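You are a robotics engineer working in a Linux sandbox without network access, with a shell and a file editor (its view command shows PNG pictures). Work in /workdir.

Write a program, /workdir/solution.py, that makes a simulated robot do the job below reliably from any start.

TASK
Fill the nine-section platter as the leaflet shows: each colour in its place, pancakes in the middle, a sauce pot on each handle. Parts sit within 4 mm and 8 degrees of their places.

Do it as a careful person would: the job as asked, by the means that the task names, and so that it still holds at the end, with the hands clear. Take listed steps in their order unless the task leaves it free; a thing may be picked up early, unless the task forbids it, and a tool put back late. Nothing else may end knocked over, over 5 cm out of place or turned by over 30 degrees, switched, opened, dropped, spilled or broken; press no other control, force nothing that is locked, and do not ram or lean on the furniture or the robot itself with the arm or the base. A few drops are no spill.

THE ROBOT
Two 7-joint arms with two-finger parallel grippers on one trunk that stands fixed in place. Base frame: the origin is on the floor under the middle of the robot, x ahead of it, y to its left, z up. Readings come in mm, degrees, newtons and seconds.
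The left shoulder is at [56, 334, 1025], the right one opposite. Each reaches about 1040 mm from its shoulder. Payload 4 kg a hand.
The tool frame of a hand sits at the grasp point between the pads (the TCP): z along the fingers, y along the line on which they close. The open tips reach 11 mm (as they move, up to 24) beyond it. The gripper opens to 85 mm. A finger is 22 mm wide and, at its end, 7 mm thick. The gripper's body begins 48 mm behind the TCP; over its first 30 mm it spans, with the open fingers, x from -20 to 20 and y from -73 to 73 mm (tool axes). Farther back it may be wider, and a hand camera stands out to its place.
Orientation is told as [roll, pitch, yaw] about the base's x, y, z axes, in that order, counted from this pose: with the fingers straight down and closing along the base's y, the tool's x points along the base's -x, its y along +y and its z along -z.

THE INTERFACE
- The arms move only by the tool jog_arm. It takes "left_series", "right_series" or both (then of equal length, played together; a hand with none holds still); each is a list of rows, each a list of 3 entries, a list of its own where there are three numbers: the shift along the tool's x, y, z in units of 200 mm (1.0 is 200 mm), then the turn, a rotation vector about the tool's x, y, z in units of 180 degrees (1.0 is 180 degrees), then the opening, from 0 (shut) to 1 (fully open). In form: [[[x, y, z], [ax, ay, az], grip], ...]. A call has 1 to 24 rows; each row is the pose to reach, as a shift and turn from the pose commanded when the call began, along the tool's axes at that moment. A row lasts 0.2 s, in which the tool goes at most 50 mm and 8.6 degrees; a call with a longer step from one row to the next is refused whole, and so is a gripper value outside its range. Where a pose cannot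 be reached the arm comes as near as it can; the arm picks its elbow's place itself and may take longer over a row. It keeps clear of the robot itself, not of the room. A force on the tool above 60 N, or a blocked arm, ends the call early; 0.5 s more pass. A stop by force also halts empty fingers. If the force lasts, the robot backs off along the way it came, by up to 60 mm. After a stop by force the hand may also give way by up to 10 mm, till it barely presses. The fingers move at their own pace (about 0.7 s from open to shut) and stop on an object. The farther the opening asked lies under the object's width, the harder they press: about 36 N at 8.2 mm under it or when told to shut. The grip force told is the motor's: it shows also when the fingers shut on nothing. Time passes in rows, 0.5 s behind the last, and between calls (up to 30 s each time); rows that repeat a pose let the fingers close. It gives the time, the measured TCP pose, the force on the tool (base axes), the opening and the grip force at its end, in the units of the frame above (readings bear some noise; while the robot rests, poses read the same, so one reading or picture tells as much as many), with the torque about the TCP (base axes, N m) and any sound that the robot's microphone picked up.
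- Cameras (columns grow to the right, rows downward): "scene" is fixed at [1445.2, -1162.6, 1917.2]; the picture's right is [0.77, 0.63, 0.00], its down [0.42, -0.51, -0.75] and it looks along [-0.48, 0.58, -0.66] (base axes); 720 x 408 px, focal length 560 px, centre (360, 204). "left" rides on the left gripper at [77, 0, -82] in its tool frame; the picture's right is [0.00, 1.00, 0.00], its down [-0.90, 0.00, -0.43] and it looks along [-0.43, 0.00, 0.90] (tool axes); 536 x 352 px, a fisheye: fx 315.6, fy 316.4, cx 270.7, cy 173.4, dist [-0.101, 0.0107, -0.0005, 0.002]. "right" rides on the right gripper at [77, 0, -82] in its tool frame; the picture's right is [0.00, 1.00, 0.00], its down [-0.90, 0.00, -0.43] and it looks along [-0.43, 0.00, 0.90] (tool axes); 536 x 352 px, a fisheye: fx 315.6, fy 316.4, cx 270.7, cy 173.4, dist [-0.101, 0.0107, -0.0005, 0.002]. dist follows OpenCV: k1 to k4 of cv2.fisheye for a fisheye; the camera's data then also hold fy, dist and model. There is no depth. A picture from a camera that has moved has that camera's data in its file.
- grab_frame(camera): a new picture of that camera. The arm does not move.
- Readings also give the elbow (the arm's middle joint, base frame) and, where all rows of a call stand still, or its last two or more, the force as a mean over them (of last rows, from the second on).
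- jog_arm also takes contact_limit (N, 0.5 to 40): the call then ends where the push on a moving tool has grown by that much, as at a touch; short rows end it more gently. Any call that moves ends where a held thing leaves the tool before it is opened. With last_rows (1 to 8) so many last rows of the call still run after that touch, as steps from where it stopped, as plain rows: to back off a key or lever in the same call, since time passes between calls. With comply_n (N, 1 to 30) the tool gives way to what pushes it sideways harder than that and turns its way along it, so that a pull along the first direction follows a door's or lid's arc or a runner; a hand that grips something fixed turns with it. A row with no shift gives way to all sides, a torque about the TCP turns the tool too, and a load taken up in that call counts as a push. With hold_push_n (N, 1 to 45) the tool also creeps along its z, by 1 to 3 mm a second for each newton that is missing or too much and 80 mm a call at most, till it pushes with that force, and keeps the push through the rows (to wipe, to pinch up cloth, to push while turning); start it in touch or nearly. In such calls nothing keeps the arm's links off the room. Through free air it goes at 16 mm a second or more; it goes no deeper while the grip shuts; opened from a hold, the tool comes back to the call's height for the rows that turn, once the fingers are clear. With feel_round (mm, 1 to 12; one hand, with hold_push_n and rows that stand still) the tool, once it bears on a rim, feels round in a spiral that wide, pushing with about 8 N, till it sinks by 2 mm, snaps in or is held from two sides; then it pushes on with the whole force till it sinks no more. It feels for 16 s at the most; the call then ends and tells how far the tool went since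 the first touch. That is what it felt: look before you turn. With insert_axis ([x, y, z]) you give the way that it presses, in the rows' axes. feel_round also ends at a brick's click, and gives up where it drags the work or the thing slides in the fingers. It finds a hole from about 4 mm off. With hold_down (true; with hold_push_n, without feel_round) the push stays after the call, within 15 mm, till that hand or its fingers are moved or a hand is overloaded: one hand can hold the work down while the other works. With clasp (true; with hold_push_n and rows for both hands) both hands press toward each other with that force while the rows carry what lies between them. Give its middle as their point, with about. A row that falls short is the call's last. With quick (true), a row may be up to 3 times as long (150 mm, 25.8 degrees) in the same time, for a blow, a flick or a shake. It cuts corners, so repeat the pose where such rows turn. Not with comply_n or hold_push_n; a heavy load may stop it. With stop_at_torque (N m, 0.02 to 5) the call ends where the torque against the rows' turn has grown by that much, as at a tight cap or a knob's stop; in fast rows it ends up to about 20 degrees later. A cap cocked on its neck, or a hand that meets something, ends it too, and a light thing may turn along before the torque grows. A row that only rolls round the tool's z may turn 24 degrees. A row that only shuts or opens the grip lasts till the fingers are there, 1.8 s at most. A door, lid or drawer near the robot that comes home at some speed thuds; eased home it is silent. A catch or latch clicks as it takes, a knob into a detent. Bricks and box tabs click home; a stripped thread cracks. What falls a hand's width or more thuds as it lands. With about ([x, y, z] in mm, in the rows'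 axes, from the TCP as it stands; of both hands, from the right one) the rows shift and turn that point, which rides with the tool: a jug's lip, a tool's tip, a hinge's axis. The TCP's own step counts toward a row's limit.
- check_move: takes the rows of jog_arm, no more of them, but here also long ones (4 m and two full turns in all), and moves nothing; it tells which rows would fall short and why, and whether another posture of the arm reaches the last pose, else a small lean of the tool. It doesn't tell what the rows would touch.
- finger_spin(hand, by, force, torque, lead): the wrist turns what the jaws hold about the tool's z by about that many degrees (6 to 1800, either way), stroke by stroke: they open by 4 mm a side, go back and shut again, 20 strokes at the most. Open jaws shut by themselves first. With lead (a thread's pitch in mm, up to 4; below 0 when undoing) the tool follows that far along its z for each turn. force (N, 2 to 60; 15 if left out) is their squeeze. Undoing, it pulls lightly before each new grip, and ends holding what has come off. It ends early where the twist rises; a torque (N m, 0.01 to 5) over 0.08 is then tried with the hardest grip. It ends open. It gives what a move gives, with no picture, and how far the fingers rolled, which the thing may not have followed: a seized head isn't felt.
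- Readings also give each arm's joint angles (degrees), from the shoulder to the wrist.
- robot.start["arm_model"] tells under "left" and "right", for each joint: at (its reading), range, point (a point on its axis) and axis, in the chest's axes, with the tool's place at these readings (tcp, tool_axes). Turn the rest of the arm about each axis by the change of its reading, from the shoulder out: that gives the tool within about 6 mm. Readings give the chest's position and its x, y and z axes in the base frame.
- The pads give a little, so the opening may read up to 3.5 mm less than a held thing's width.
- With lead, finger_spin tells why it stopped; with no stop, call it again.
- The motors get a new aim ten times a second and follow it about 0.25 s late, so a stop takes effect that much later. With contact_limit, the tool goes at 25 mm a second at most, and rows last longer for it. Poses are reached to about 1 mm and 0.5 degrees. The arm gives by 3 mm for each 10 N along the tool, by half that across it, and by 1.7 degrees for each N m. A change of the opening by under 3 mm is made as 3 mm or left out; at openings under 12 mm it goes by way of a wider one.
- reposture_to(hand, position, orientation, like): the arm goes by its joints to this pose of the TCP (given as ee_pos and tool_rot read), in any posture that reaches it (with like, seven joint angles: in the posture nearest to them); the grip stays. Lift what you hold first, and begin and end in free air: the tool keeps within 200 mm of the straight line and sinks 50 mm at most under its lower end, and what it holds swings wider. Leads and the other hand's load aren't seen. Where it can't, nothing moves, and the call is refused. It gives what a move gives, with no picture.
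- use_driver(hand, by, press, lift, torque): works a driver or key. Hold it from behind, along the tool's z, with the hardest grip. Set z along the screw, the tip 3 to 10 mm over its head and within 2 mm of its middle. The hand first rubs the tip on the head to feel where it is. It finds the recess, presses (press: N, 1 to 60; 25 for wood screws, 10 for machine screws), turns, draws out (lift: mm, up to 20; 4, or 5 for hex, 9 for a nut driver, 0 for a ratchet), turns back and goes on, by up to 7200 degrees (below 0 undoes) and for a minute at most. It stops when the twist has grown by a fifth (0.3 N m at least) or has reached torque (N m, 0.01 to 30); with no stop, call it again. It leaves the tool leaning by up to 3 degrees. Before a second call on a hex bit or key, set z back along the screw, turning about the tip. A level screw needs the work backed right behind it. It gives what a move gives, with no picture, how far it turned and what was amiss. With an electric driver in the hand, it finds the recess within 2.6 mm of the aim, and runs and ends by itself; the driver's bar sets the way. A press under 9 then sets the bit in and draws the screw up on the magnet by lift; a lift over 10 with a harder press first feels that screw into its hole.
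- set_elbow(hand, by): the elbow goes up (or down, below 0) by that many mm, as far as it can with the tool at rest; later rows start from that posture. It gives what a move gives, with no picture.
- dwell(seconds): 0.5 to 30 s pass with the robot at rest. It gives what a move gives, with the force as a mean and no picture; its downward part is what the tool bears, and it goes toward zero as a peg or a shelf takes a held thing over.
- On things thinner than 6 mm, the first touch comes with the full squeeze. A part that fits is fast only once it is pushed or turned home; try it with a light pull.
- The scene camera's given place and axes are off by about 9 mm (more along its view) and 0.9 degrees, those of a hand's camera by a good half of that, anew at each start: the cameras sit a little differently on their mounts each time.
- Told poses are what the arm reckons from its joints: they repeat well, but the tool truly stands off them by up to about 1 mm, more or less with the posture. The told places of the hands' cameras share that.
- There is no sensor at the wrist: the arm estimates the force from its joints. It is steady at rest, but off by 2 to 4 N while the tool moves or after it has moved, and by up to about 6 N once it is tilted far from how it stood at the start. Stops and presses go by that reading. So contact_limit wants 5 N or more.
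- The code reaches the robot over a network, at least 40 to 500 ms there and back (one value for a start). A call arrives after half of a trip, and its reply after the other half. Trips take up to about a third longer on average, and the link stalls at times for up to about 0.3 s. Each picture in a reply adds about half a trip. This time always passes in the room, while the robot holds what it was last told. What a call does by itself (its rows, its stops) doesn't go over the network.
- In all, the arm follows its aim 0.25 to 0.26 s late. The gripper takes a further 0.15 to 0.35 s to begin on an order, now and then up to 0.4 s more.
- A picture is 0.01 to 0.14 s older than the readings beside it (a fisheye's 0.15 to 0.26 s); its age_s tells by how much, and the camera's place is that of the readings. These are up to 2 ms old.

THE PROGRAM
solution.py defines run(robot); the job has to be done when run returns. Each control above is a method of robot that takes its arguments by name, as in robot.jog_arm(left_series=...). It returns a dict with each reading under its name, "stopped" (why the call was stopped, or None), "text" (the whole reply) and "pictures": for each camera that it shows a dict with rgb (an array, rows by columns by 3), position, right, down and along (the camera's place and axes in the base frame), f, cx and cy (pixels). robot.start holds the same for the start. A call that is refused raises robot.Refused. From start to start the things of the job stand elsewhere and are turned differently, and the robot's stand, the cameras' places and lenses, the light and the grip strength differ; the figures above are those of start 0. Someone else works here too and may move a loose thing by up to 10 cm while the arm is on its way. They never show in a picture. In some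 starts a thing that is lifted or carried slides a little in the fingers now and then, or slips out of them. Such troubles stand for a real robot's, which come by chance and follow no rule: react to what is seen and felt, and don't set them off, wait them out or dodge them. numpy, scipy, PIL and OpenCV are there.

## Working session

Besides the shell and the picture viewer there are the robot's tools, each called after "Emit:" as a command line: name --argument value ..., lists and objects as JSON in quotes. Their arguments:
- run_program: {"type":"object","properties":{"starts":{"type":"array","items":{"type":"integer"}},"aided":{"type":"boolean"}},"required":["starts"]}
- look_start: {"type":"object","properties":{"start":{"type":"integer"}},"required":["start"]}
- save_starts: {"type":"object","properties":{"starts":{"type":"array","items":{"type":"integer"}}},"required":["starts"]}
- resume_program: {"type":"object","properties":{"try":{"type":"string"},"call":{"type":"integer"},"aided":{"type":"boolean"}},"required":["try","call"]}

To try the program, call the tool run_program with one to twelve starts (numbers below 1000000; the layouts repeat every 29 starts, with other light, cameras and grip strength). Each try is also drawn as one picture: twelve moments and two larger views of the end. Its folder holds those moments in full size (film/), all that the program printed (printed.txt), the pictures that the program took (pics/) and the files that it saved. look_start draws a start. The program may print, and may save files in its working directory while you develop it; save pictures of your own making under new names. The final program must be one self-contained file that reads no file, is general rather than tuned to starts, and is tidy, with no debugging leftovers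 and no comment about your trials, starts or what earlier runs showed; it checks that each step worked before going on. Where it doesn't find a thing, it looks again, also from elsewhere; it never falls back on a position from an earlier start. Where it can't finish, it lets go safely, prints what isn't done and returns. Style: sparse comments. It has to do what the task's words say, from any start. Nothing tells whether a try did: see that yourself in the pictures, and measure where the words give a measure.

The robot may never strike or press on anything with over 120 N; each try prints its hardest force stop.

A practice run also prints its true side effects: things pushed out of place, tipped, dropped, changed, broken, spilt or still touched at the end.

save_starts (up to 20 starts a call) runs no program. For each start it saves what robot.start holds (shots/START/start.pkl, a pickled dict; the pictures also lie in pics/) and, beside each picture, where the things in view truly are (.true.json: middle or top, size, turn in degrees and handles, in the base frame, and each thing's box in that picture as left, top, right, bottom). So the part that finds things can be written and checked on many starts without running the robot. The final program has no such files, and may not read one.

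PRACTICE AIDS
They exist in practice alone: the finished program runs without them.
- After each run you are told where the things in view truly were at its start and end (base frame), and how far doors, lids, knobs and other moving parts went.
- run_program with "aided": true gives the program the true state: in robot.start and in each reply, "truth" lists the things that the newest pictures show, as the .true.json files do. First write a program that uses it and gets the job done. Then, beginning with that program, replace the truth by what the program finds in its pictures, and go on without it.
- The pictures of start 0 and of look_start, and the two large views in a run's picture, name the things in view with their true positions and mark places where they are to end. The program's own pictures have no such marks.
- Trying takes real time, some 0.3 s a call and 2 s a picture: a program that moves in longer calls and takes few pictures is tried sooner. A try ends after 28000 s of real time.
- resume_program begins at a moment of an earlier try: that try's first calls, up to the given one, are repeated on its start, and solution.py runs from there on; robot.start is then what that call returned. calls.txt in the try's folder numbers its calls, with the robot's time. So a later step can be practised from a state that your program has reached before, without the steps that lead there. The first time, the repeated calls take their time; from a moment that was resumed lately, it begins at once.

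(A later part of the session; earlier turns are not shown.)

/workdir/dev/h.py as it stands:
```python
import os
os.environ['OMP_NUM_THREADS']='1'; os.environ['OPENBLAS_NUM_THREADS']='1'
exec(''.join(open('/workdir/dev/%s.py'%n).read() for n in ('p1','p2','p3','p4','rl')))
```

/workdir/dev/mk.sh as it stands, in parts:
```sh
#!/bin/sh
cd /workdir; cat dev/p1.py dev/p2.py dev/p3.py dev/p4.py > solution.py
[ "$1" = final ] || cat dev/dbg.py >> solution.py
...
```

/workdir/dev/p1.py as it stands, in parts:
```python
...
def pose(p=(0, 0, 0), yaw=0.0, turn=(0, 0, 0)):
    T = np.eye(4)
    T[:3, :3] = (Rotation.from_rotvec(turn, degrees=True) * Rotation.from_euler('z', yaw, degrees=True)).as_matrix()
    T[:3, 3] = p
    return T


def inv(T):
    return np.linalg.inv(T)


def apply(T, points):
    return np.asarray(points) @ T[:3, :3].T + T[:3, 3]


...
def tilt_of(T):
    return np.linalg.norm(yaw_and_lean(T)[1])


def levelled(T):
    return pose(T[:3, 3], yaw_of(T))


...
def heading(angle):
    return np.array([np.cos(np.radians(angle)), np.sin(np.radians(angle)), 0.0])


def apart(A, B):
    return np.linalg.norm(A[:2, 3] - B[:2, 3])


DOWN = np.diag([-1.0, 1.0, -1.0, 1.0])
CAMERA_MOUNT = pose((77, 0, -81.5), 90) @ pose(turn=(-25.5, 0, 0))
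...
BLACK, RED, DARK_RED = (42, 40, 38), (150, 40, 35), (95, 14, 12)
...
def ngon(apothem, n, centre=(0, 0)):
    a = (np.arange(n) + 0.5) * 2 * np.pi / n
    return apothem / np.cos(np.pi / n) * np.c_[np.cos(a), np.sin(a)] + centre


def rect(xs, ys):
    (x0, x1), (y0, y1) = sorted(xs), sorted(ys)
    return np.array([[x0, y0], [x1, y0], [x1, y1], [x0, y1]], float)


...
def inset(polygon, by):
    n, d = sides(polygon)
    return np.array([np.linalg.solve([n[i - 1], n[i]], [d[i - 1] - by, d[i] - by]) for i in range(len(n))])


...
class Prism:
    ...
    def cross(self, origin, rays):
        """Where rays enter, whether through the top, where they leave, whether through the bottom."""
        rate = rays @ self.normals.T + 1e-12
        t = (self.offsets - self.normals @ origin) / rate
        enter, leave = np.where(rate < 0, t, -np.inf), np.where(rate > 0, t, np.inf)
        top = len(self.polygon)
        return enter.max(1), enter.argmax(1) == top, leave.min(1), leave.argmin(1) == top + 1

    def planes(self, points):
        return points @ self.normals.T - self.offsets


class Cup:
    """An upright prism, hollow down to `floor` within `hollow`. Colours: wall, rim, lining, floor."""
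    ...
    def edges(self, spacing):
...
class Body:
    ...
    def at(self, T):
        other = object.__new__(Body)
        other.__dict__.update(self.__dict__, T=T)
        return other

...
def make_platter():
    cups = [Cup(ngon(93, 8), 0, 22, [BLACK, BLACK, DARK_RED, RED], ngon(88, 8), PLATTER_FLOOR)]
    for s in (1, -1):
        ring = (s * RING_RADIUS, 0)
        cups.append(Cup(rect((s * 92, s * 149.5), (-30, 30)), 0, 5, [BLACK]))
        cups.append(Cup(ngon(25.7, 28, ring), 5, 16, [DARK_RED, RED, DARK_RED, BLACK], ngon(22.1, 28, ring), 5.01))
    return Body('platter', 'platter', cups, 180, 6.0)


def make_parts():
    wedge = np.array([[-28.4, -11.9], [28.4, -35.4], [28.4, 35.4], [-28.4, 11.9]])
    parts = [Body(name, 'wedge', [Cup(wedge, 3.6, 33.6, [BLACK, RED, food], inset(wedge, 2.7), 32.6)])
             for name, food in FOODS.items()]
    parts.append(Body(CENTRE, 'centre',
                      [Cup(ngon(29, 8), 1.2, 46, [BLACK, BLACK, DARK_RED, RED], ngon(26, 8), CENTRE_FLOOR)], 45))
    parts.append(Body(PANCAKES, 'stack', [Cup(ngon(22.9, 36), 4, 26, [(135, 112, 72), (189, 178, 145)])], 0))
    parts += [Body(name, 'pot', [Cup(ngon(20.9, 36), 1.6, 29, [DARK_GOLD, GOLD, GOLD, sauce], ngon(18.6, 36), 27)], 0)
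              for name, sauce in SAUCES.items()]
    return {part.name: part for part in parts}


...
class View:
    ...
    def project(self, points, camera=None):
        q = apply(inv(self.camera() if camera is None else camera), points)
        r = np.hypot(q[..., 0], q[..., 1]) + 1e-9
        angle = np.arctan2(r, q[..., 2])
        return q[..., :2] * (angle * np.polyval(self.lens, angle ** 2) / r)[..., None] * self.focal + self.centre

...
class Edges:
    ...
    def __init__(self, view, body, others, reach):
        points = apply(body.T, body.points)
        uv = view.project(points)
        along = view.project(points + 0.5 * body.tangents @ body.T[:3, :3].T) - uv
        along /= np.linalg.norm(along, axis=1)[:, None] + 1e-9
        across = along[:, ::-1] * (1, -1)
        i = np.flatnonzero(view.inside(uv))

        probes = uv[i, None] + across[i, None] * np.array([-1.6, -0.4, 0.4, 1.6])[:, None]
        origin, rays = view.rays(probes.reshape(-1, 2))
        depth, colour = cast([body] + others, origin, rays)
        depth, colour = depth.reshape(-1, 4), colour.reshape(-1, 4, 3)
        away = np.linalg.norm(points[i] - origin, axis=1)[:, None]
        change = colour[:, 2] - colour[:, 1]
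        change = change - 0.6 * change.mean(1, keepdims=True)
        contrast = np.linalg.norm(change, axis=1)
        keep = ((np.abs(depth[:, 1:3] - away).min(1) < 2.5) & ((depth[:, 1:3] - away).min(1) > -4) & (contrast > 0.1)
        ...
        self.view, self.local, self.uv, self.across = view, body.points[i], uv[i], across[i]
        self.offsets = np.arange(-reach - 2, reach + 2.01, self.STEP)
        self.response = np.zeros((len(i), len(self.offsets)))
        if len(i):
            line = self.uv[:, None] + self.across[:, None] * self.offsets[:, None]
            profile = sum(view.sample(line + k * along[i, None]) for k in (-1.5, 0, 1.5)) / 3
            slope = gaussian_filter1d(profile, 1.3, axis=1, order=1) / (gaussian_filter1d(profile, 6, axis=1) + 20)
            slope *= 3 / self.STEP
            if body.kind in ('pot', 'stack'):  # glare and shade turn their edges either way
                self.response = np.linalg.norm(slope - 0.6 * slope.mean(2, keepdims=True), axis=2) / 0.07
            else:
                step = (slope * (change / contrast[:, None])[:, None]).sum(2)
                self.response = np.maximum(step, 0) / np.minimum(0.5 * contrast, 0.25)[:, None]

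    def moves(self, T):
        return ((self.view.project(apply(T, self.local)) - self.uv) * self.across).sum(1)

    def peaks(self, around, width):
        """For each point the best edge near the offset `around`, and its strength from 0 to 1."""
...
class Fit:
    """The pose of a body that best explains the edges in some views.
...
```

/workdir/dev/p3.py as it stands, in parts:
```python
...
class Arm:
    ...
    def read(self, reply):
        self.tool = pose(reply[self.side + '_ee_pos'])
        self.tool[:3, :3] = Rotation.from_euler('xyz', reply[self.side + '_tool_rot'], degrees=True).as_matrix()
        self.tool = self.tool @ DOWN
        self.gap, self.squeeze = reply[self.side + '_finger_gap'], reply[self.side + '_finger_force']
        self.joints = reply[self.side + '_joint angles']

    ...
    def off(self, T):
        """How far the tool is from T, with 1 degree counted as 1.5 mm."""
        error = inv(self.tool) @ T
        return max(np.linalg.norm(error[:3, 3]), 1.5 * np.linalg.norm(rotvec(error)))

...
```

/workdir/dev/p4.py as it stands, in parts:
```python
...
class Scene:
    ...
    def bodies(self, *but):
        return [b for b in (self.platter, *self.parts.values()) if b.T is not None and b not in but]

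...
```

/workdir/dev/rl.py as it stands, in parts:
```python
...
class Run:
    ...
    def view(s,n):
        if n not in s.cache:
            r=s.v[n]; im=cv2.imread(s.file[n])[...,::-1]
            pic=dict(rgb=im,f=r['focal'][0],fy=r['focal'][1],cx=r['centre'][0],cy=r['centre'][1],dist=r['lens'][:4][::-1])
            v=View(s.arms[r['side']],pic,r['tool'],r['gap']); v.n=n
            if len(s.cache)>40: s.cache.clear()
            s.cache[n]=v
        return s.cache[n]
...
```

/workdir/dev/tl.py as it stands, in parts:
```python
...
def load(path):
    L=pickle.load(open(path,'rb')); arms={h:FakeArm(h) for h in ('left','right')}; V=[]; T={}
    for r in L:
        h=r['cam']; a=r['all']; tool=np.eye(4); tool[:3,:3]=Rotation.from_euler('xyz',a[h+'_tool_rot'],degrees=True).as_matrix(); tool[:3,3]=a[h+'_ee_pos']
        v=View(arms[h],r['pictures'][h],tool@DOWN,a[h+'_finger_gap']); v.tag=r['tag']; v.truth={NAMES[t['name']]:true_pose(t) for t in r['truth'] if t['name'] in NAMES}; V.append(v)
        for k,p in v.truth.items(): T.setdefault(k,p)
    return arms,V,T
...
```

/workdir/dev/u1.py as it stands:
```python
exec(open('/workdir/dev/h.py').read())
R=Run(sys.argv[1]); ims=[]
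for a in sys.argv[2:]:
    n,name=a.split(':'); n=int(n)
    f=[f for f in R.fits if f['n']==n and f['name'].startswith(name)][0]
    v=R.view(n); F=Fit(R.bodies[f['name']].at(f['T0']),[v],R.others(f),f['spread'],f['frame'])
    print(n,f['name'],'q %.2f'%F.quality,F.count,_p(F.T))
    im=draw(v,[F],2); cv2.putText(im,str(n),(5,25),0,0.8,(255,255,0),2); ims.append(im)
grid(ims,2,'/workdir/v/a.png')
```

View /workdir/v/a.png

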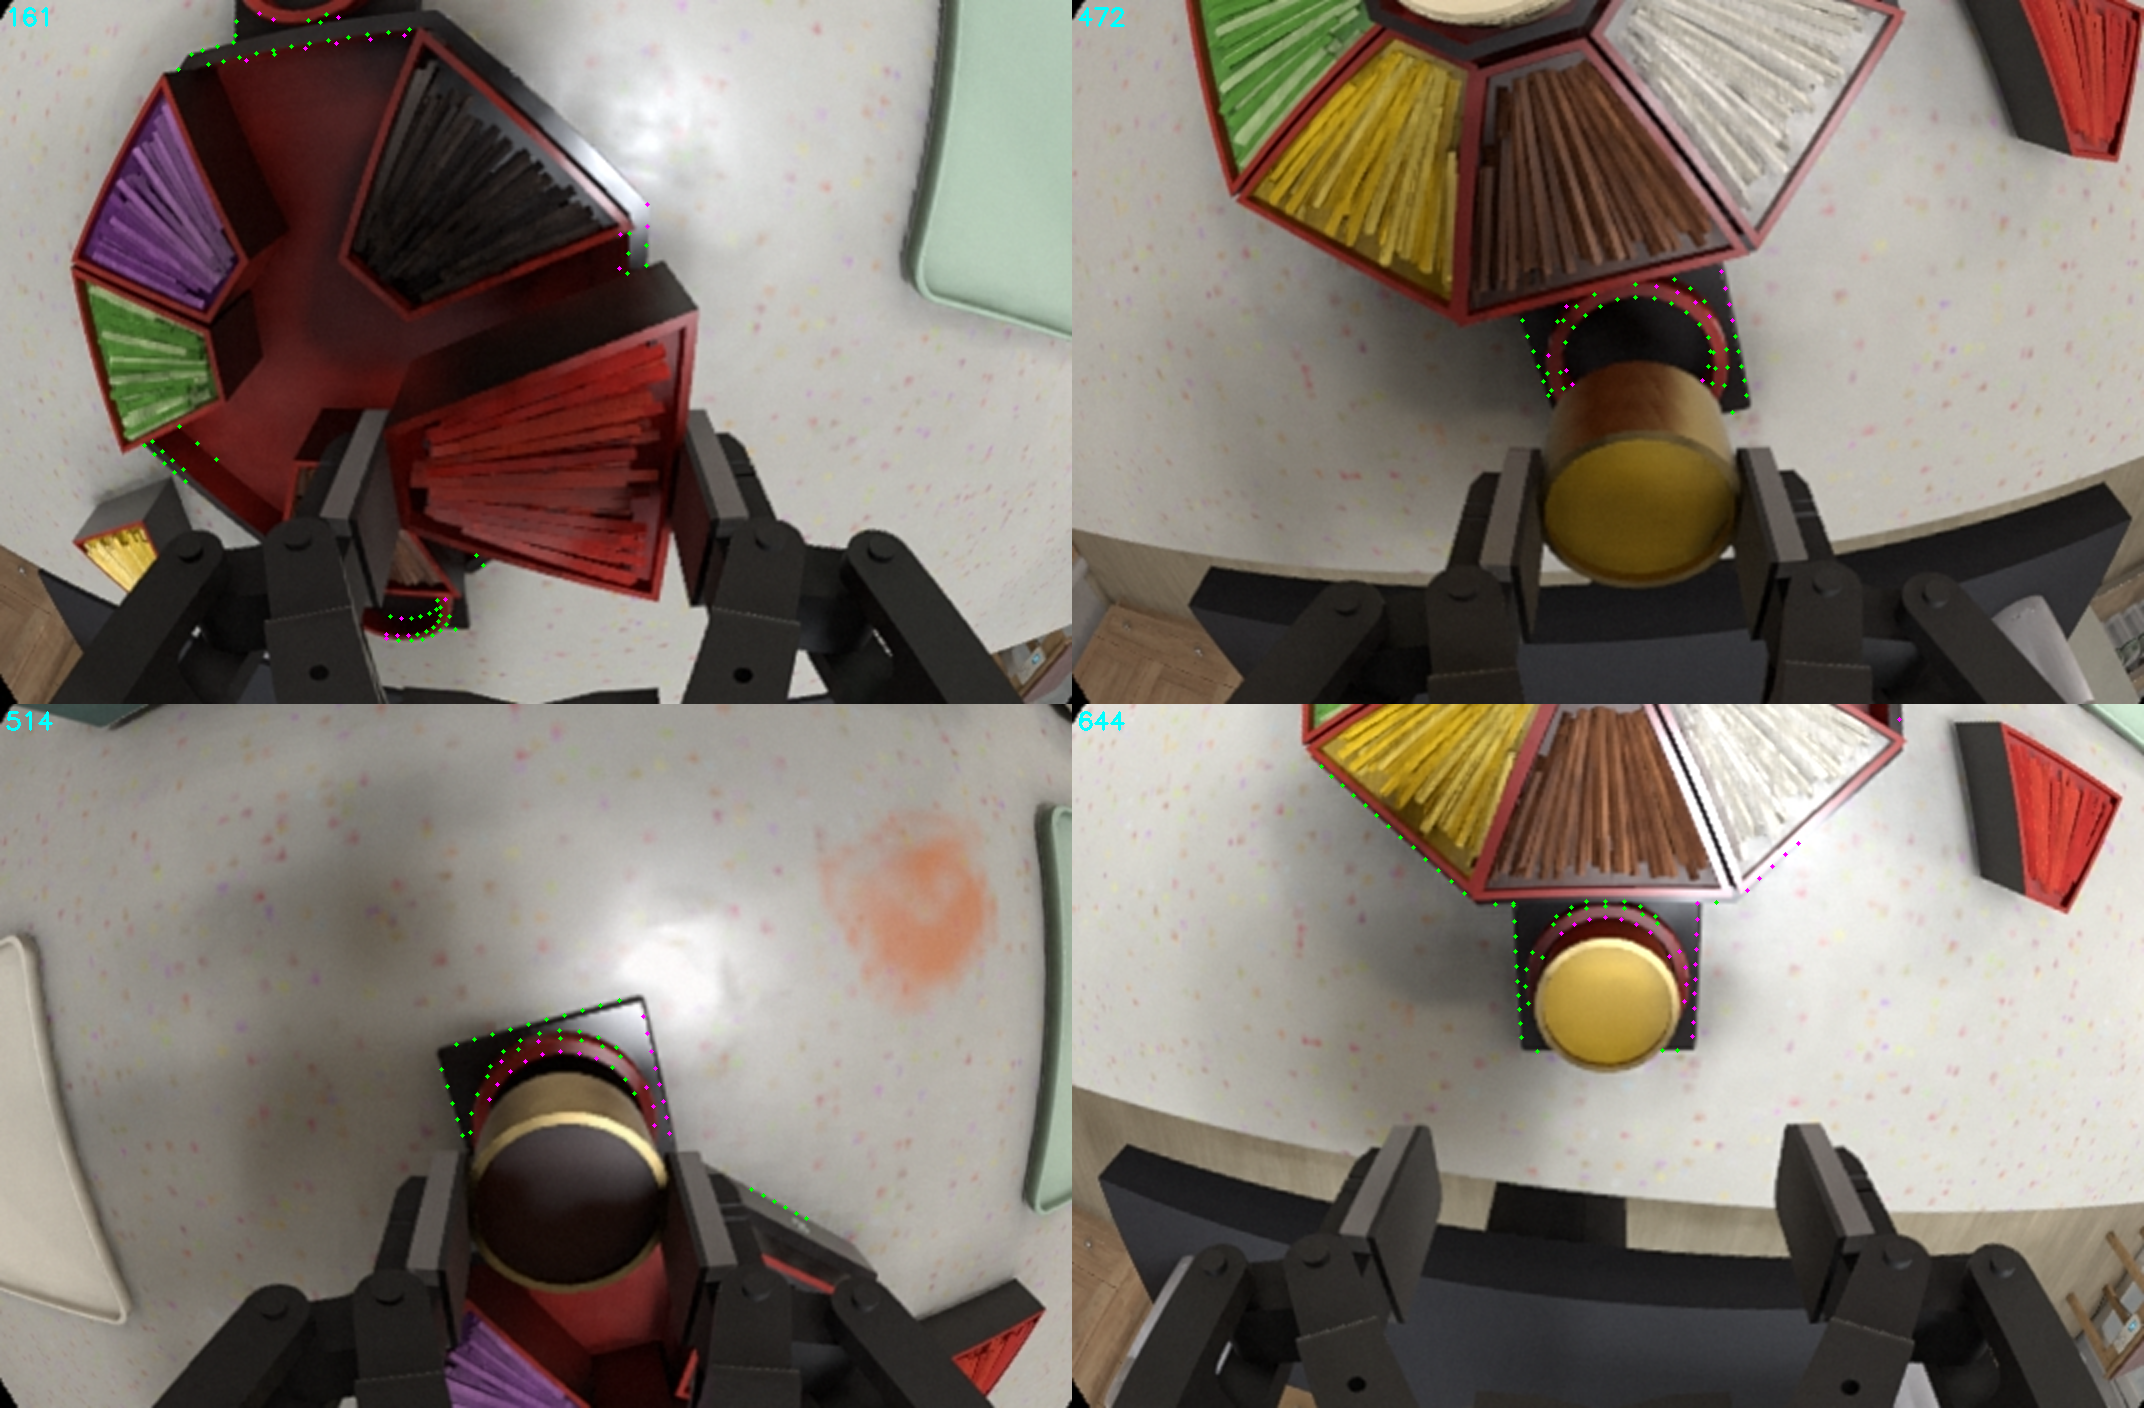

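```bash
cd /workdir && cat > dev/u3.py <<'EOF'
# bundle for dimensions: per class of edge a level offset and a height offset
exec(open('/workdir/dev/h.py').read())
import scipy.sparse as sp
def classify(body,local):
    out=[]
    for p in local:
        best=None
        for ci,cup in enumerate(body.cups):
            for pn,pr in (('o',cup.outer),('i',cup.inner)):
                if pr is None: continue
                d=pr.planes(p[None])[0][:-2]; k=d.argmax()
                if abs(d[k])<0.02:
                    zn='top' if abs(p[2]-pr.z1)<.01 else 'bot' if abs(p[2]-pr.z0)<.01 else 'v' if pr.z0<p[2]<pr.z1 else None
                    if zn is None: continue
                    n=pr.normals[k].copy()
                    if zn=='v': k2=np.argsort(d)[-2]; best=((ci,pn,zn,0),(pr.normals[k]+pr.normals[k2])/(1+pr.normals[k]@pr.normals[k2])); continue
                    side=0
                    if body.kind=='wedge': side=['s','out','s','in'][k]
                    if body.kind=='platter' and len(pr.polygon)==4: side='y' if abs(n[1])>.5 else 'x'
                    if body.kind=='platter' and ci>2: c2=ci-2
                    else: c2=ci
                    best=((c2,pn,zn,side),n)
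        out.append(best)
    return out
def bundle(groups,zprior=0.3):
    # groups: list of (body at T, [(view,others)], z or None)
    rows=[];cls={};nv=0;meta=[]
    G=len(groups)
    data=[]
    for g,(body,vs,z) in enumerate(groups):
        for v,others in vs:
            F=Fit(body,[v],others,[1.0,1.0,0.6,.1,.1,1])
            if F.quality<0.4: continue
            e=F.edges[0]; m=e.moves(F.T); off,st=e.peaks(m,1.8)
            seen=e.uv+e.across*off[:,None]
            c=classify(body,e.local); P=apply(body.T,e.local)
            r0=((v.project(P)-seen)*e.across).sum(1)
            Jw=np.stack([((v.project(P+0.05*d)-v.project(P))*e.across).sum(1)/0.05 for d in np.eye(3)],1)
            data.append((g,nv,body,P,c,r0,Jw,st)); nv+=1
    for g,iv,body,P,c,r0,Jw,st in data:
        for k in c:
            if k: cls.setdefault(('n',)+k[0],len(cls)); cls.setdefault(('z',)+k[0][:3],len(cls))
    nc=len(cls); N=nc+4*G+3*nv; A=[];b=[];w=[];lab=[]
    for g,iv,body,P,c,r0,Jw,st in data:
        for p,k,r,j,s in zip(P,c,r0,Jw,st):
            if k is None or s<0.3: continue
            a=np.zeros(N); a[cls[('n',)+k[0]]]=j@(body.T[:3,:3]@k[1]); a[cls[('z',)+k[0][:3]]]=j[2]
            a[nc+4*g:nc+4*g+3]=j; a[nc+4*g+3]=j@np.cross([0,0,1],p-body.T[:3,3])*np.pi/180
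            a[nc+4*G+3*iv:nc+4*G+3*iv+3]=j; A.append(a); b.append(-r); w.append(s); lab.append(k[0])
    A=np.array(A);b=np.array(b);w=np.array(w)
    pr=np.r_[np.full(nc,1/3**2),np.tile([1/25,1/25,1/zprior**2,1/25],G),np.full(3*nv,1/0.3**2)]*8
    ww=w.copy()
    for it in range(12):
        x=np.linalg.solve(A.T@(A*ww[:,None])+np.diag(pr),A.T@(ww*b)); r=A@x-b; ww=w/(1+(r/0.6)**2)
    cov=np.linalg.inv(A.T@(A*ww[:,None])+np.diag(pr))
    print('views',nv,'median res %.2f'%np.median(abs(r)))
    for k,i in sorted(cls.items(),key=lambda t:str(t[0][1:])):
        sel=np.array([l[:len(k)-1]==k[1:] for l in lab])
        if sel.sum()>15: print(k,'%.2f +-%.2f'%(x[i],np.sqrt(cov[i,i]*8)),'n',sel.sum(),'res %.2f'%np.median(abs(r[sel])))
    print('z',x[nc+2:nc+4*G:4])
def groups_of(R,kind,maxd,floors=(849.9,854.0,855.0)):
    gs=[]
    for f in R.fits:
        b=R.bodies[f['name']]
        if b.kind!=kind or f['held'] or f['q']<0.4 or f['spread'][3]>1: continue
        v=R.v[f['n']]; d=np.linalg.norm((v['tool']@f['mount'])[:3,3]-f['T'][:3,3])
        if d>maxd: continue
        T=levelled(f['T'])
        if kind!='platter':
            pl=f['others']['platter']
            if apart(pl,T)<130: continue
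            T[2,3]=854.0 if (T[0,3]>600 and (T[1,3]<-170 or T[1,3]>250)) else 850.0
        else: T[2,3]=850
        for g in gs:
            if g[0].name==b.name and apart(g[0].T,T)<2.5 and f['n']-g[2]<(4 if kind!='platter' else 5): g[1].append((R.view(f['n']),R.others(f))); g[2]=f['n']; break
        else: gs.append([b.at(T),[(R.view(f['n']),R.others(f))],f['n']])
    return gs
if __name__=='__main__':
    R=Run('008')
    for kind in sys.argv[2:]:
        print(kind); bundle(groups_of(R,kind,float(sys.argv[1])))
EOF
python3 dev/u3.py 215 wedge centre pot stack; python3 dev/u3.py 260 platter
```

```text
wedge
views 44 median res 0.22
('z', 0, 'i', 'top') 0.44 +-0.37 n 1912 res 0.56
('n', 0, 'i', 'top', 'in') -0.32 +-0.20 n 216 res 1.07
('n', 0, 'i', 'top', 'out') 0.51 +-0.13 n 578 res 0.69
('n', 0, 'i', 'top', 's') -0.12 +-0.09 n 1118 res 0.47
('z', 0, 'o', 'bot') 0.16 +-1.02 n 725 res 0.14
('n', 0, 'o', 'bot', 's') -0.02 +-0.36 n 725 res 0.14
('z', 0, 'o', 'top') 1.59 +-0.35 n 3017 res 0.16
('n', 0, 'o', 'top', 'in') -0.48 +-0.15 n 328 res 0.14
('n', 0, 'o', 'top', 'out') -0.29 +-0.11 n 1006 res 0.23
('n', 0, 'o', 'top', 's') -0.17 +-0.08 n 1683 res 0.14
('z', 0, 'o', 'v') 0.04 +-2.99 n 709 res 0.17
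('n', 0, 'o', 'v', 0) -0.33 +-0.10 n 709 res 0.17
z [-0.01 -0.    0.07 -0.01  0.01  0.    0.01  0.01  0.02 -0.02 -0.06 -0.01 -0.01  0.03 -0.02 -0.02 -0.02  0.   -0.01 -0.02 -0.01 -0.05  0.02  0.03  0.01  0.05  0.02  0.02]
centre
views 2 median res 0.17
('z', 0, 'i', 'bot') -0.09 +-1.79 n 32 res 0.44
('n', 0, 'i', 'bot', 0) -0.68 +-0.87 n 32 res 0.44
('z', 0, 'i', 'top') 0.26 +-1.37 n 108 res 0.23
('n', 0, 'i', 'top', 0) 0.04 +-0.39 n 108 res 0.23
('z', 0, 'o', 'bot') 0.21 +-2.41 n 36 res 0.17
('n', 0, 'o', 'bot', 0) 0.30 +-0.93 n 36 res 0.17
('z', 0, 'o', 'top') -0.08 +-1.41 n 80 res 0.09
('n', 0, 'o', 'top', 0) 0.29 +-0.50 n 80 res 0.09
('z', 0, 'o', 'v') -0.00 +-3.00 n 36 res 0.19
('n', 0, 'o', 'v', 0) 0.28 +-0.47 n 36 res 0.19
z [ 0. -0.]
pot
views 16 median res 0.16
('z', 0, 'i', 'top') 1.48 +-0.97 n 271 res 0.14
('n', 0, 'i', 'top', 0) -0.04 +-0.20 n 271 res 0.14
('z', 0, 'o', 'bot') 1.17 +-1.49 n 174 res 0.14
('n', 0, 'o', 'bot', 0) -0.25 +-0.35 n 174 res 0.14
('z', 0, 'o', 'top') 1.26 +-0.86 n 558 res 0.18
('n', 0, 'o', 'top', 0) -0.16 +-0.16 n 558 res 0.18
z [-0.03 -0.03  0.    0.01  0.02  0.02  0.02  0.02  0.01]
stack
views 2 median res 0.36
('z', 0, 'o', 'bot') 0.01 +-2.29 n 25 res 0.33
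('n', 0, 'o', 'bot', 0) -0.44 +-0.96 n 25 res 0.33
('z', 0, 'o', 'top') 0.05 +-1.64 n 67 res 0.39
('n', 0, 'o', 'top', 0) 0.07 +-0.38 n 67 res 0.39
z [0.]
platter
views 50 median res 0.19
('z', 0, 'i', 'bot') 0.24 +-0.53 n 437 res 0.18
('n', 0, 'i', 'bot', 0) 0.27 +-0.23 n 437 res 0.18
('z', 0, 'i', 'top') -0.53 +-0.32 n 1095 res 0.15
('n', 0, 'i', 'top', 0) 0.25 +-0.13 n 1095 res 0.15
('z', 0, 'o', 'bot') -0.07 +-2.92 n 39 res 0.05
('n', 0, 'o', 'bot', 0) 0.30 +-0.99 n 39 res 0.05
('z', 0, 'o', 'top') -0.13 +-0.32 n 1322 res 0.14
('n', 0, 'o', 'top', 0) 0.17 +-0.12 n 1322 res 0.14
('z', 0, 'o', 'v') -0.00 +-3.00 n 82 res 0.24
('n', 0, 'o', 'v', 0) 0.12 +-0.26 n 82 res 0.24
('z', 1, 'o', 'bot') 0.51 +-1.68 n 261 res 0.09
('n', 1, 'o', 'bot', 'x') 0.76 +-0.40 n 70 res 0.12
('n', 1, 'o', 'bot', 'y') 0.53 +-0.50 n 191 res 0.08
('z', 1, 'o', 'top') -1.33 +-0.61 n 615 res 0.17
('n', 1, 'o', 'top', 'x') 0.66 +-0.41 n 132 res 0.16
('n', 1, 'o', 'top', 'y') 0.78 +-0.17 n 483 res 0.17
('z', 2, 'i', 'bot') -0.20 +-0.52 n 522 res 0.31
('n', 2, 'i', 'bot', 0) -0.08 +-0.28 n 522 res 0.31
('z', 2, 'i', 'top') 0.20 +-0.22 n 1198 res 0.18
('n', 2, 'i', 'top', 0) -0.33 +-0.08 n 1198 res 0.18
('z', 2, 'o', 'bot') -0.29 +-1.06 n 305 res 0.49
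('n', 2, 'o', 'bot', 0) 0.18 +-0.29 n 305 res 0.49
('z', 2, 'o', 'top') -0.98 +-0.24 n 1130 res 0.36
('n', 2, 'o', 'top', 0) 0.32 +-0.08 n 1130 res 0.36
z [ 0.    0.01 -0.01  0.05  0.04  0.09  0.08  0.02  0.04 -0.01 -0.09 -0.04 -0.04 -0.04 -0.05 -0.02 -0.04  0.02 -0.   -0.02 -0.   -0.09 -0.02  0.02  0.    0.02  0.    0.    0.02  0.01 -0.    0.01  0.01
  0.01  0.01  0.01  0.    0.01 -0.02 -0.03  0.    0.05 -0.01]
```

```bash
cd /workdir && python3 - <<'EOF'
import json,glob
for s in (0,5):
    t=json.load(open(glob.glob('shots/%d/**/*scene.true.json'%s,recursive=True)[0]))
    for x in (t if isinstance(t,list) else t['things']):
        if any(k in x['name'] for k in ('platter','beef','carrot','eight','pancake','pot','tray')): print({k:v for k,v in x.items() if k!='box'})
EOF
```

```text
{'name': 'lacquer platter', 'centre': [607.0, 65.0, 861.0], 'size': [300.0, 186.0, 22.0], 'yaw': -171.0, 'tilt': 0, 'foot_top_z': [850.0, 872.0]}
{'name': 'beef dish', 'centre': [653.0, -220.0, 871.0], 'size': [71.0, 57.0, 34.0], 'yaw': -90.0, 'tilt': 0, 'foot_top_z': [854.0, 888.0]}
{'name': 'carrot dish', 'centre': [650.0, 475.0, 871.0], 'size': [71.0, 57.0, 34.0], 'yaw': 92.0, 'tilt': 0, 'foot_top_z': [854.0, 888.0]}
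{'name': 'eight-sided dish', 'centre': [742.0, 279.0, 877.0], 'size': [58.0, 58.0, 46.0], 'yaw': -90.0, 'tilt': 0, 'foot_top_z': [854.0, 900.0]}
{'name': 'pancake stack', 'centre': [706.0, 348.0, 867.0], 'size': [46.0, 46.0, 26.0], 'yaw': 87.0, 'tilt': 0, 'foot_top_z': [854.0, 880.0]}
{'name': 'mustard pot', 'centre': [639.0, 308.0, 868.0], 'size': [42.0, 42.0, 29.0], 'yaw': 80.0, 'tilt': 0, 'foot_top_z': [854.0, 883.0]}
{'name': 'soy sauce pot', 'centre': [641.0, 377.0, 868.0], 'size': [42.0, 42.0, 29.0], 'yaw': -176.0, 'tilt': 0, 'foot_top_z': [854.0, 883.0]}
{'name': 'lacquer platter', 'centre': [633.0, -6.0, 861.0], 'size': [300.0, 186.0, 22.0], 'yaw': -66.0, 'tilt': 0, 'foot_top_z': [850.0, 872.0]}
{'name': 'beef dish', 'centre': [653.0, -270.0, 871.0], 'size': [71.0, 57.0, 34.0], 'yaw': -90.0, 'tilt': 0, 'foot_top_z': [854.0, 888.0]}
{'name': 'carrot dish', 'centre': [610.0, 437.0, 871.0], 'size': [71.0, 57.0, 34.0], 'yaw': 102.0, 'tilt': 0, 'foot_top_z': [854.0, 888.0]}
{'name': 'eight-sided dish', 'centre': [729.0, 251.0, 877.0], 'size': [58.0, 58.0, 46.0], 'yaw': 6.0, 'tilt': 0, 'foot_top_z': [854.0, 900.0]}
{'name': 'pancake stack', 'centre': [716.0, 374.0, 867.0], 'size': [46.0, 46.0, 26.0], 'yaw': -81.0, 'tilt': 0, 'foot_top_z': [854.0, 880.0]}
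{'name': 'mustard pot', 'centre': [612.0, 337.0, 868.0], 'size': [42.0, 42.0, 29.0], 'yaw': 45.0, 'tilt': 0, 'foot_top_z': [854.0, 883.0]}
{'name': 'soy sauce pot', 'centre': [625.0, 235.0, 868.0], 'size': [42.0, 42.0, 29.0], 'yaw': 76.0, 'tilt': 0, 'foot_top_z': [854.0, 883.0]}
{'name': 'small cream tray', 'centre': [668.0, 350.0, 856.0], 'size': [290.0, 180.0, 12.0], 'yaw': -81.0, 'tilt': 0, 'foot_top_z': [850.0, 862.0]}
{'name': 'small green tray', 'centre': [696.0, -365.0, 856.0], 'size': [290.0, 180.0, 12.0], 'yaw': -90.0, 'tilt': 0, 'foot_top_z': [850.0, 862.0]}
```

```bash
cd /workdir && python3 dev/u1.py 008 277:carrot 279:carrot 352:egg 415:eight
```

```text
277 carrot q 0.43 176 (649.5 474.6 851.5|-177.8 t0.1)
279 carrot q 0.81 155 (649.3 474.5 851.4|-177.8 t0.1)
352 egg white q 0.55 176 (441.3 -100.1 851.8|119.9 t0.3)
415 eight-sided dish q 0.50 115 (565.3 15.8 905.2|-171.8 t0.2)
```

View /workdir/v/a.png

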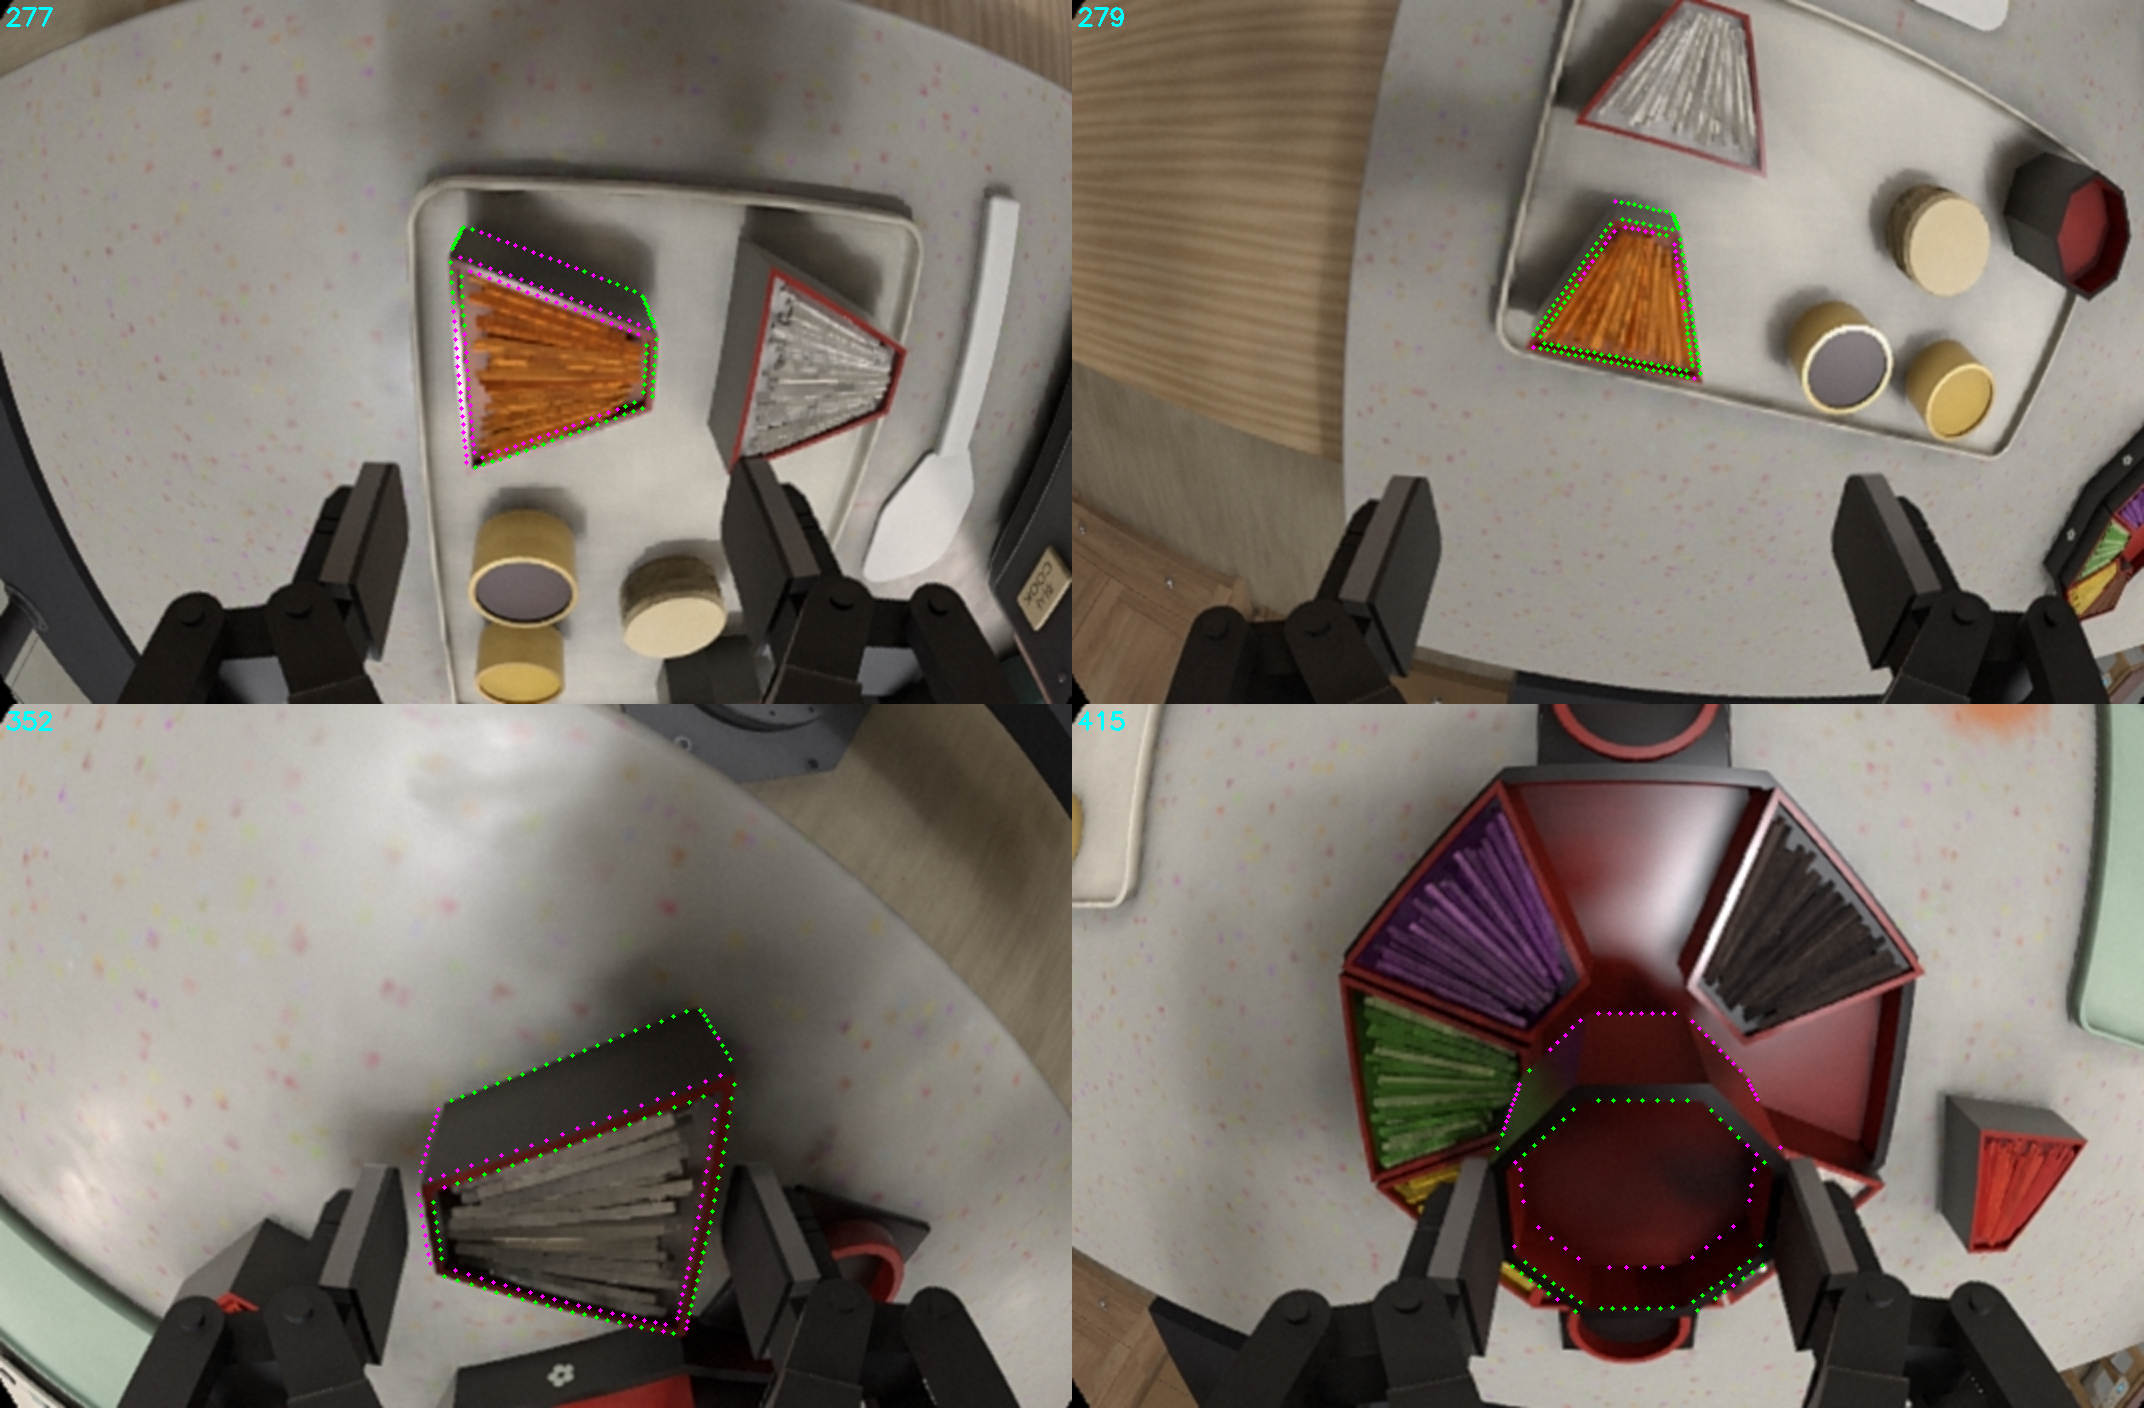

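```bash
cd /workdir && cp dev/p1.py dev/p1_old.py && python3 - <<'EOF'
s=open('dev/p1.py').read()
old=s[s.index("            if body.kind in ('pot', 'stack'):  # glare"):s.index("    def moves(self, T):")]
new='''            # Glare and shade can turn an edge either way, so any edge counts, and one as foreseen counts more.
            self.response = np.minimum(np.linalg.norm(slope - 0.6 * slope.mean(2, keepdims=True), axis=2) / P_ANY, 9)
            if body.kind not in ('pot', 'stack'):
                step = (slope * (change / contrast[:, None])[:, None]).sum(2) / np.minimum(0.5 * contrast, P_STEP)[:, None]
                self.response = np.maximum(P_SHARE * np.tanh(self.response), step)

'''
s=s.replace(old,new)
s=s.replace("Cup(wedge, 3.6, 33.6, [BLACK, RED, food], inset(wedge, 2.7), 32.6)","Cup(wedge, P_BOT, 34, [BLACK, RED, P_LIN or food, food], inset(wedge, P_RIM), P_FLOOR)")
s=s.replace("np.array([-1.6, -0.4, 0.4, 1.6])","np.array([-P_PROBE, -0.4, 0.4, P_PROBE])")
s=s.replace("DOWN = np.diag","P_ANY, P_STEP, P_SHARE, P_BOT, P_LIN, P_RIM, P_FLOOR, P_PROBE = 0.07, 0.25, 0.0, 3.0, None, 2.7, 33, 1.6\nDOWN = np.diag")
s=s.replace("rect((s * 92, s * 149.5), (-30, 30)), 0, 5,","rect((s * 92, s * 150), (-30.7, 30.7)), 0, 4.5,")
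s=s.replace("ngon(25.7, 28, ring), 5, 16, [DARK_RED, RED, DARK_RED, BLACK], ngon(22.1, 28, ring), 5.01)","ngon(26, 28, ring), 4.5, 15.5, [DARK_RED, RED, DARK_RED, BLACK], ngon(21.8, 28, ring), 5)")
open('dev/p1.py','w').write(s)
EOF
cat > dev/u4.py <<'EOF'
exec(open('/workdir/dev/h.py').read())
R=Run('008')
def cases(R,kind):
    out=[];seen=set()
    for f in R.fits:
        b=R.bodies[f['name']]
        if b.kind!=kind or (f['n'],f['name']) in seen or f['count']<100: continue
        seen.add((f['n'],f['name']))
        v=R.v[f['n']]; d=np.linalg.norm((v['tool']@f['mount'])[:3,3]-f['T'][:3,3])
        if f['held']: out.append(('held',f,f['T0'])); continue
        if d>230 or f['T0'][2,3]>860: continue
        T=levelled(f['T'])
        on=apart(f['others']['platter'],T)<130
        T[2,3]=855 if on else 854.0 if (T[0,3]>600 and (T[1,3]<-170 or T[1,3]>250)) else 850.0
        if f['q']>0.4: out.append(('on' if on else 'low' if d<160 else 'hover',f,T))
    return out
def evaluate(kind,C,verbose=False):
    R.bodies=dict(make_parts(),platter=make_platter()); rng=np.random.default_rng(0); res={}
    for tag,f,T in C:
        v=R.view(f['n']); b=R.bodies[f['name']]; o=R.others(f)
        if tag=='held':
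            F=Fit(b.at(T),[v],o,[3.5,1.0,5,1,6,1.5],f['frame'])
            G=Fit(b.at(f['frame']@pose(rng.normal(size=3)*(1.5,.3,2.5),turn=(0,rng.normal()*3,0))@inv(f['frame'])@T),[v],o,[3.5,1.0,5,1,6,1.5],f['frame'])
        else:
            F=Fit(b.at(T),[v],o,[3,3,4,5,5,3])
            G=Fit(b.at(T@pose(rng.normal(size=3)*2,yaw=rng.normal()*2)),[v],o,[3,3,4,5,5,3])
        a=rng.uniform(0,360); W=Fit(b.at(T@pose(heading(a)*18,yaw=rng.normal()*20)),[v],o,[3,3,2.5,.4,.4,3])
        top=(0,0,b.height); dz=apply(F.T,top)[2]-apply(T,top)[2]
        res.setdefault(tag,[]).append((F.quality,dz,tilt_of(inv(T)@F.T),np.linalg.norm(apply(F.T,top)-apply(G.T,top)),W.quality if apart(W.T,T)>5 else 0))
        if verbose: print(tag,f['n'],f['name'],np.array(res[tag][-1]))
    for tag,a in sorted(res.items()):
        a=np.array(a); print('  %-5s n%d q %.2f min %.2f | dz %.2f sd %.2f | tilt %.2f max %.1f | rep %.2f max %.1f | false q %.2f max %.2f'%(tag,len(a),a[:,0].mean(),a[:,0].min(),a[:,1].mean(),a[:,1].std(),np.median(a[:,2]),a[:,2].max(),np.median(a[:,3]),a[:,3].max(),a[:,4].mean(),a[:,4].max()))
if __name__=='__main__':
    kind=sys.argv[1]; C=cases(R,kind)
    for a in sys.argv[2:]:
        print(a); exec(a); evaluate(kind,C,'verbose' in a)
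EOF
time python3 dev/u4.py wedge "P_RIM=2.7" "P_RIM=2.1" "P_LIN=DARK_RED;P_FLOOR=31" "P_SHARE=0.75" "P_ANY=0.04" "P_STEP=0.15" "P_LIN=None;P_FLOOR=33"
```

```text
P_RIM=2.7
  held  n13 q 0.68 min 0.61 | dz -2.44 sd 2.20 | tilt 0.46 max 1.1 | rep 0.12 max 2.0 | false q 0.13 max 0.25
  hover n28 q 0.76 min 0.48 | dz -0.99 sd 1.38 | tilt 0.70 max 7.4 | rep 0.20 max 4.3 | false q 0.16 max 0.43
  low   n17 q 0.72 min 0.61 | dz -0.10 sd 0.79 | tilt 1.12 max 1.8 | rep 0.24 max 1.7 | false q 0.16 max 0.48
  on    n10 q 0.74 min 0.59 | dz 1.04 sd 1.32 | tilt 1.13 max 3.3 | rep 0.58 max 2.2 | false q 0.07 max 0.21
P_RIM=2.1
  held  n13 q 0.75 min 0.66 | dz -2.42 sd 1.87 | tilt 0.69 max 1.1 | rep 0.11 max 2.3 | false q 0.14 max 0.33
  hover n28 q 0.75 min 0.45 | dz -1.25 sd 1.45 | tilt 0.75 max 7.9 | rep 0.29 max 5.1 | false q 0.17 max 0.37
  low   n17 q 0.80 min 0.69 | dz -0.26 sd 0.69 | tilt 1.04 max 1.8 | rep 0.11 max 0.4 | false q 0.14 max 0.37
  on    n10 q 0.69 min 0.48 | dz -0.95 sd 0.62 | tilt 1.26 max 3.0 | rep 0.55 max 2.4 | false q 0.08 max 0.23
P_LIN=DARK_RED;P_FLOOR=31
  held  n13 q 0.80 min 0.76 | dz -1.51 sd 1.80 | tilt 0.37 max 0.9 | rep 0.05 max 0.2 | false q 0.17 max 0.40
  hover n28 q 0.77 min 0.49 | dz -1.20 sd 2.31 | tilt 0.69 max 2.4 | rep 0.16 max 7.8 | false q 0.17 max 0.33
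  low   n17 q 0.81 min 0.73 | dz 1.22 sd 1.26 | tilt 0.45 max 0.8 | rep 0.06 max 2.0 | false q 0.17 max 0.38
  on    n10 q 0.76 min 0.63 | dz 0.96 sd 0.38 | tilt 0.59 max 1.4 | rep 0.85 max 4.9 | false q 0.09 max 0.18
P_SHARE=0.75
  held  n13 q 0.85 min 0.77 | dz -1.47 sd 2.05 | tilt 0.47 max 0.9 | rep 0.05 max 2.6 | false q 0.28 max 0.42
  hover n28 q 0.80 min 0.62 | dz -1.20 sd 2.36 | tilt 0.69 max 2.1 | rep 0.19 max 6.6 | false q 0.28 max 0.44
  low   n17 q 0.85 min 0.79 | dz 0.39 sd 0.28 | tilt 0.57 max 1.0 | rep 0.12 max 2.7 | false q 0.26 max 0.45
  on    n10 q 0.83 min 0.76 | dz 1.11 sd 0.44 | tilt 0.38 max 3.2 | rep 0.61 max 4.6 | false q 0.25 max 0.36
P_ANY=0.04
  held  n13 q 0.85 min 0.82 | dz -1.69 sd 2.01 | tilt 0.39 max 0.9 | rep 0.06 max 3.3 | false q 0.33 max 0.49
  hover n28 q 0.80 min 0.55 | dz -1.10 sd 2.25 | tilt 0.55 max 2.3 | rep 0.15 max 6.5 | false q 0.31 max 0.46
  low   n17 q 0.85 min 0.77 | dz 0.52 sd 0.73 | tilt 0.52 max 0.8 | rep 0.06 max 3.7 | false q 0.29 max 0.45
  on    n10 q 0.84 min 0.78 | dz 1.00 sd 0.40 | tilt 0.54 max 2.0 | rep 0.84 max 4.6 | false q 0.30 max 0.40
P_STEP=0.15
  held  n13 q 0.86 min 0.79 | dz -1.50 sd 1.80 | tilt 0.42 max 0.9 | rep 0.05 max 0.2 | false q 0.32 max 0.43
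  hover n28 q 0.79 min 0.53 | dz -0.94 sd 1.95 | tilt 0.53 max 3.5 | rep 0.19 max 4.2 | false q 0.33 max 0.48
  low   n17 q 0.85 min 0.77 | dz 1.18 sd 1.28 | tilt 0.51 max 0.8 | rep 0.11 max 3.8 | false q 0.31 max 0.44
  on    n10 q 0.88 min 0.79 | dz 1.04 sd 0.35 | tilt 0.41 max 1.2 | rep 0.94 max 4.5 | false q 0.33 max 0.47
P_LIN=None;P_FLOOR=33
  held  n13 q 0.82 min 0.72 | dz -2.57 sd 2.13 | tilt 0.74 max 1.2 | rep 0.09 max 2.5 | false q 0.32 max 0.41
  hover n28 q 0.79 min 0.54 | dz -1.20 sd 1.59 | tilt 0.74 max 7.9 | rep 0.35 max 4.2 | false q 0.33 max 0.49
  low   n17 q 0.83 min 0.74 | dz -0.08 sd 0.64 | tilt 0.81 max 1.8 | rep 0.16 max 2.7 | false q 0.31 max 0.41
  on    n10 q 0.78 min 0.66 | dz -1.05 sd 0.33 | tilt 1.17 max 2.5 | rep 0.53 max 2.7 | false q 0.33 max 0.57
real	0m40.979s
user	0m40.526s
sys	0m0.383s
```

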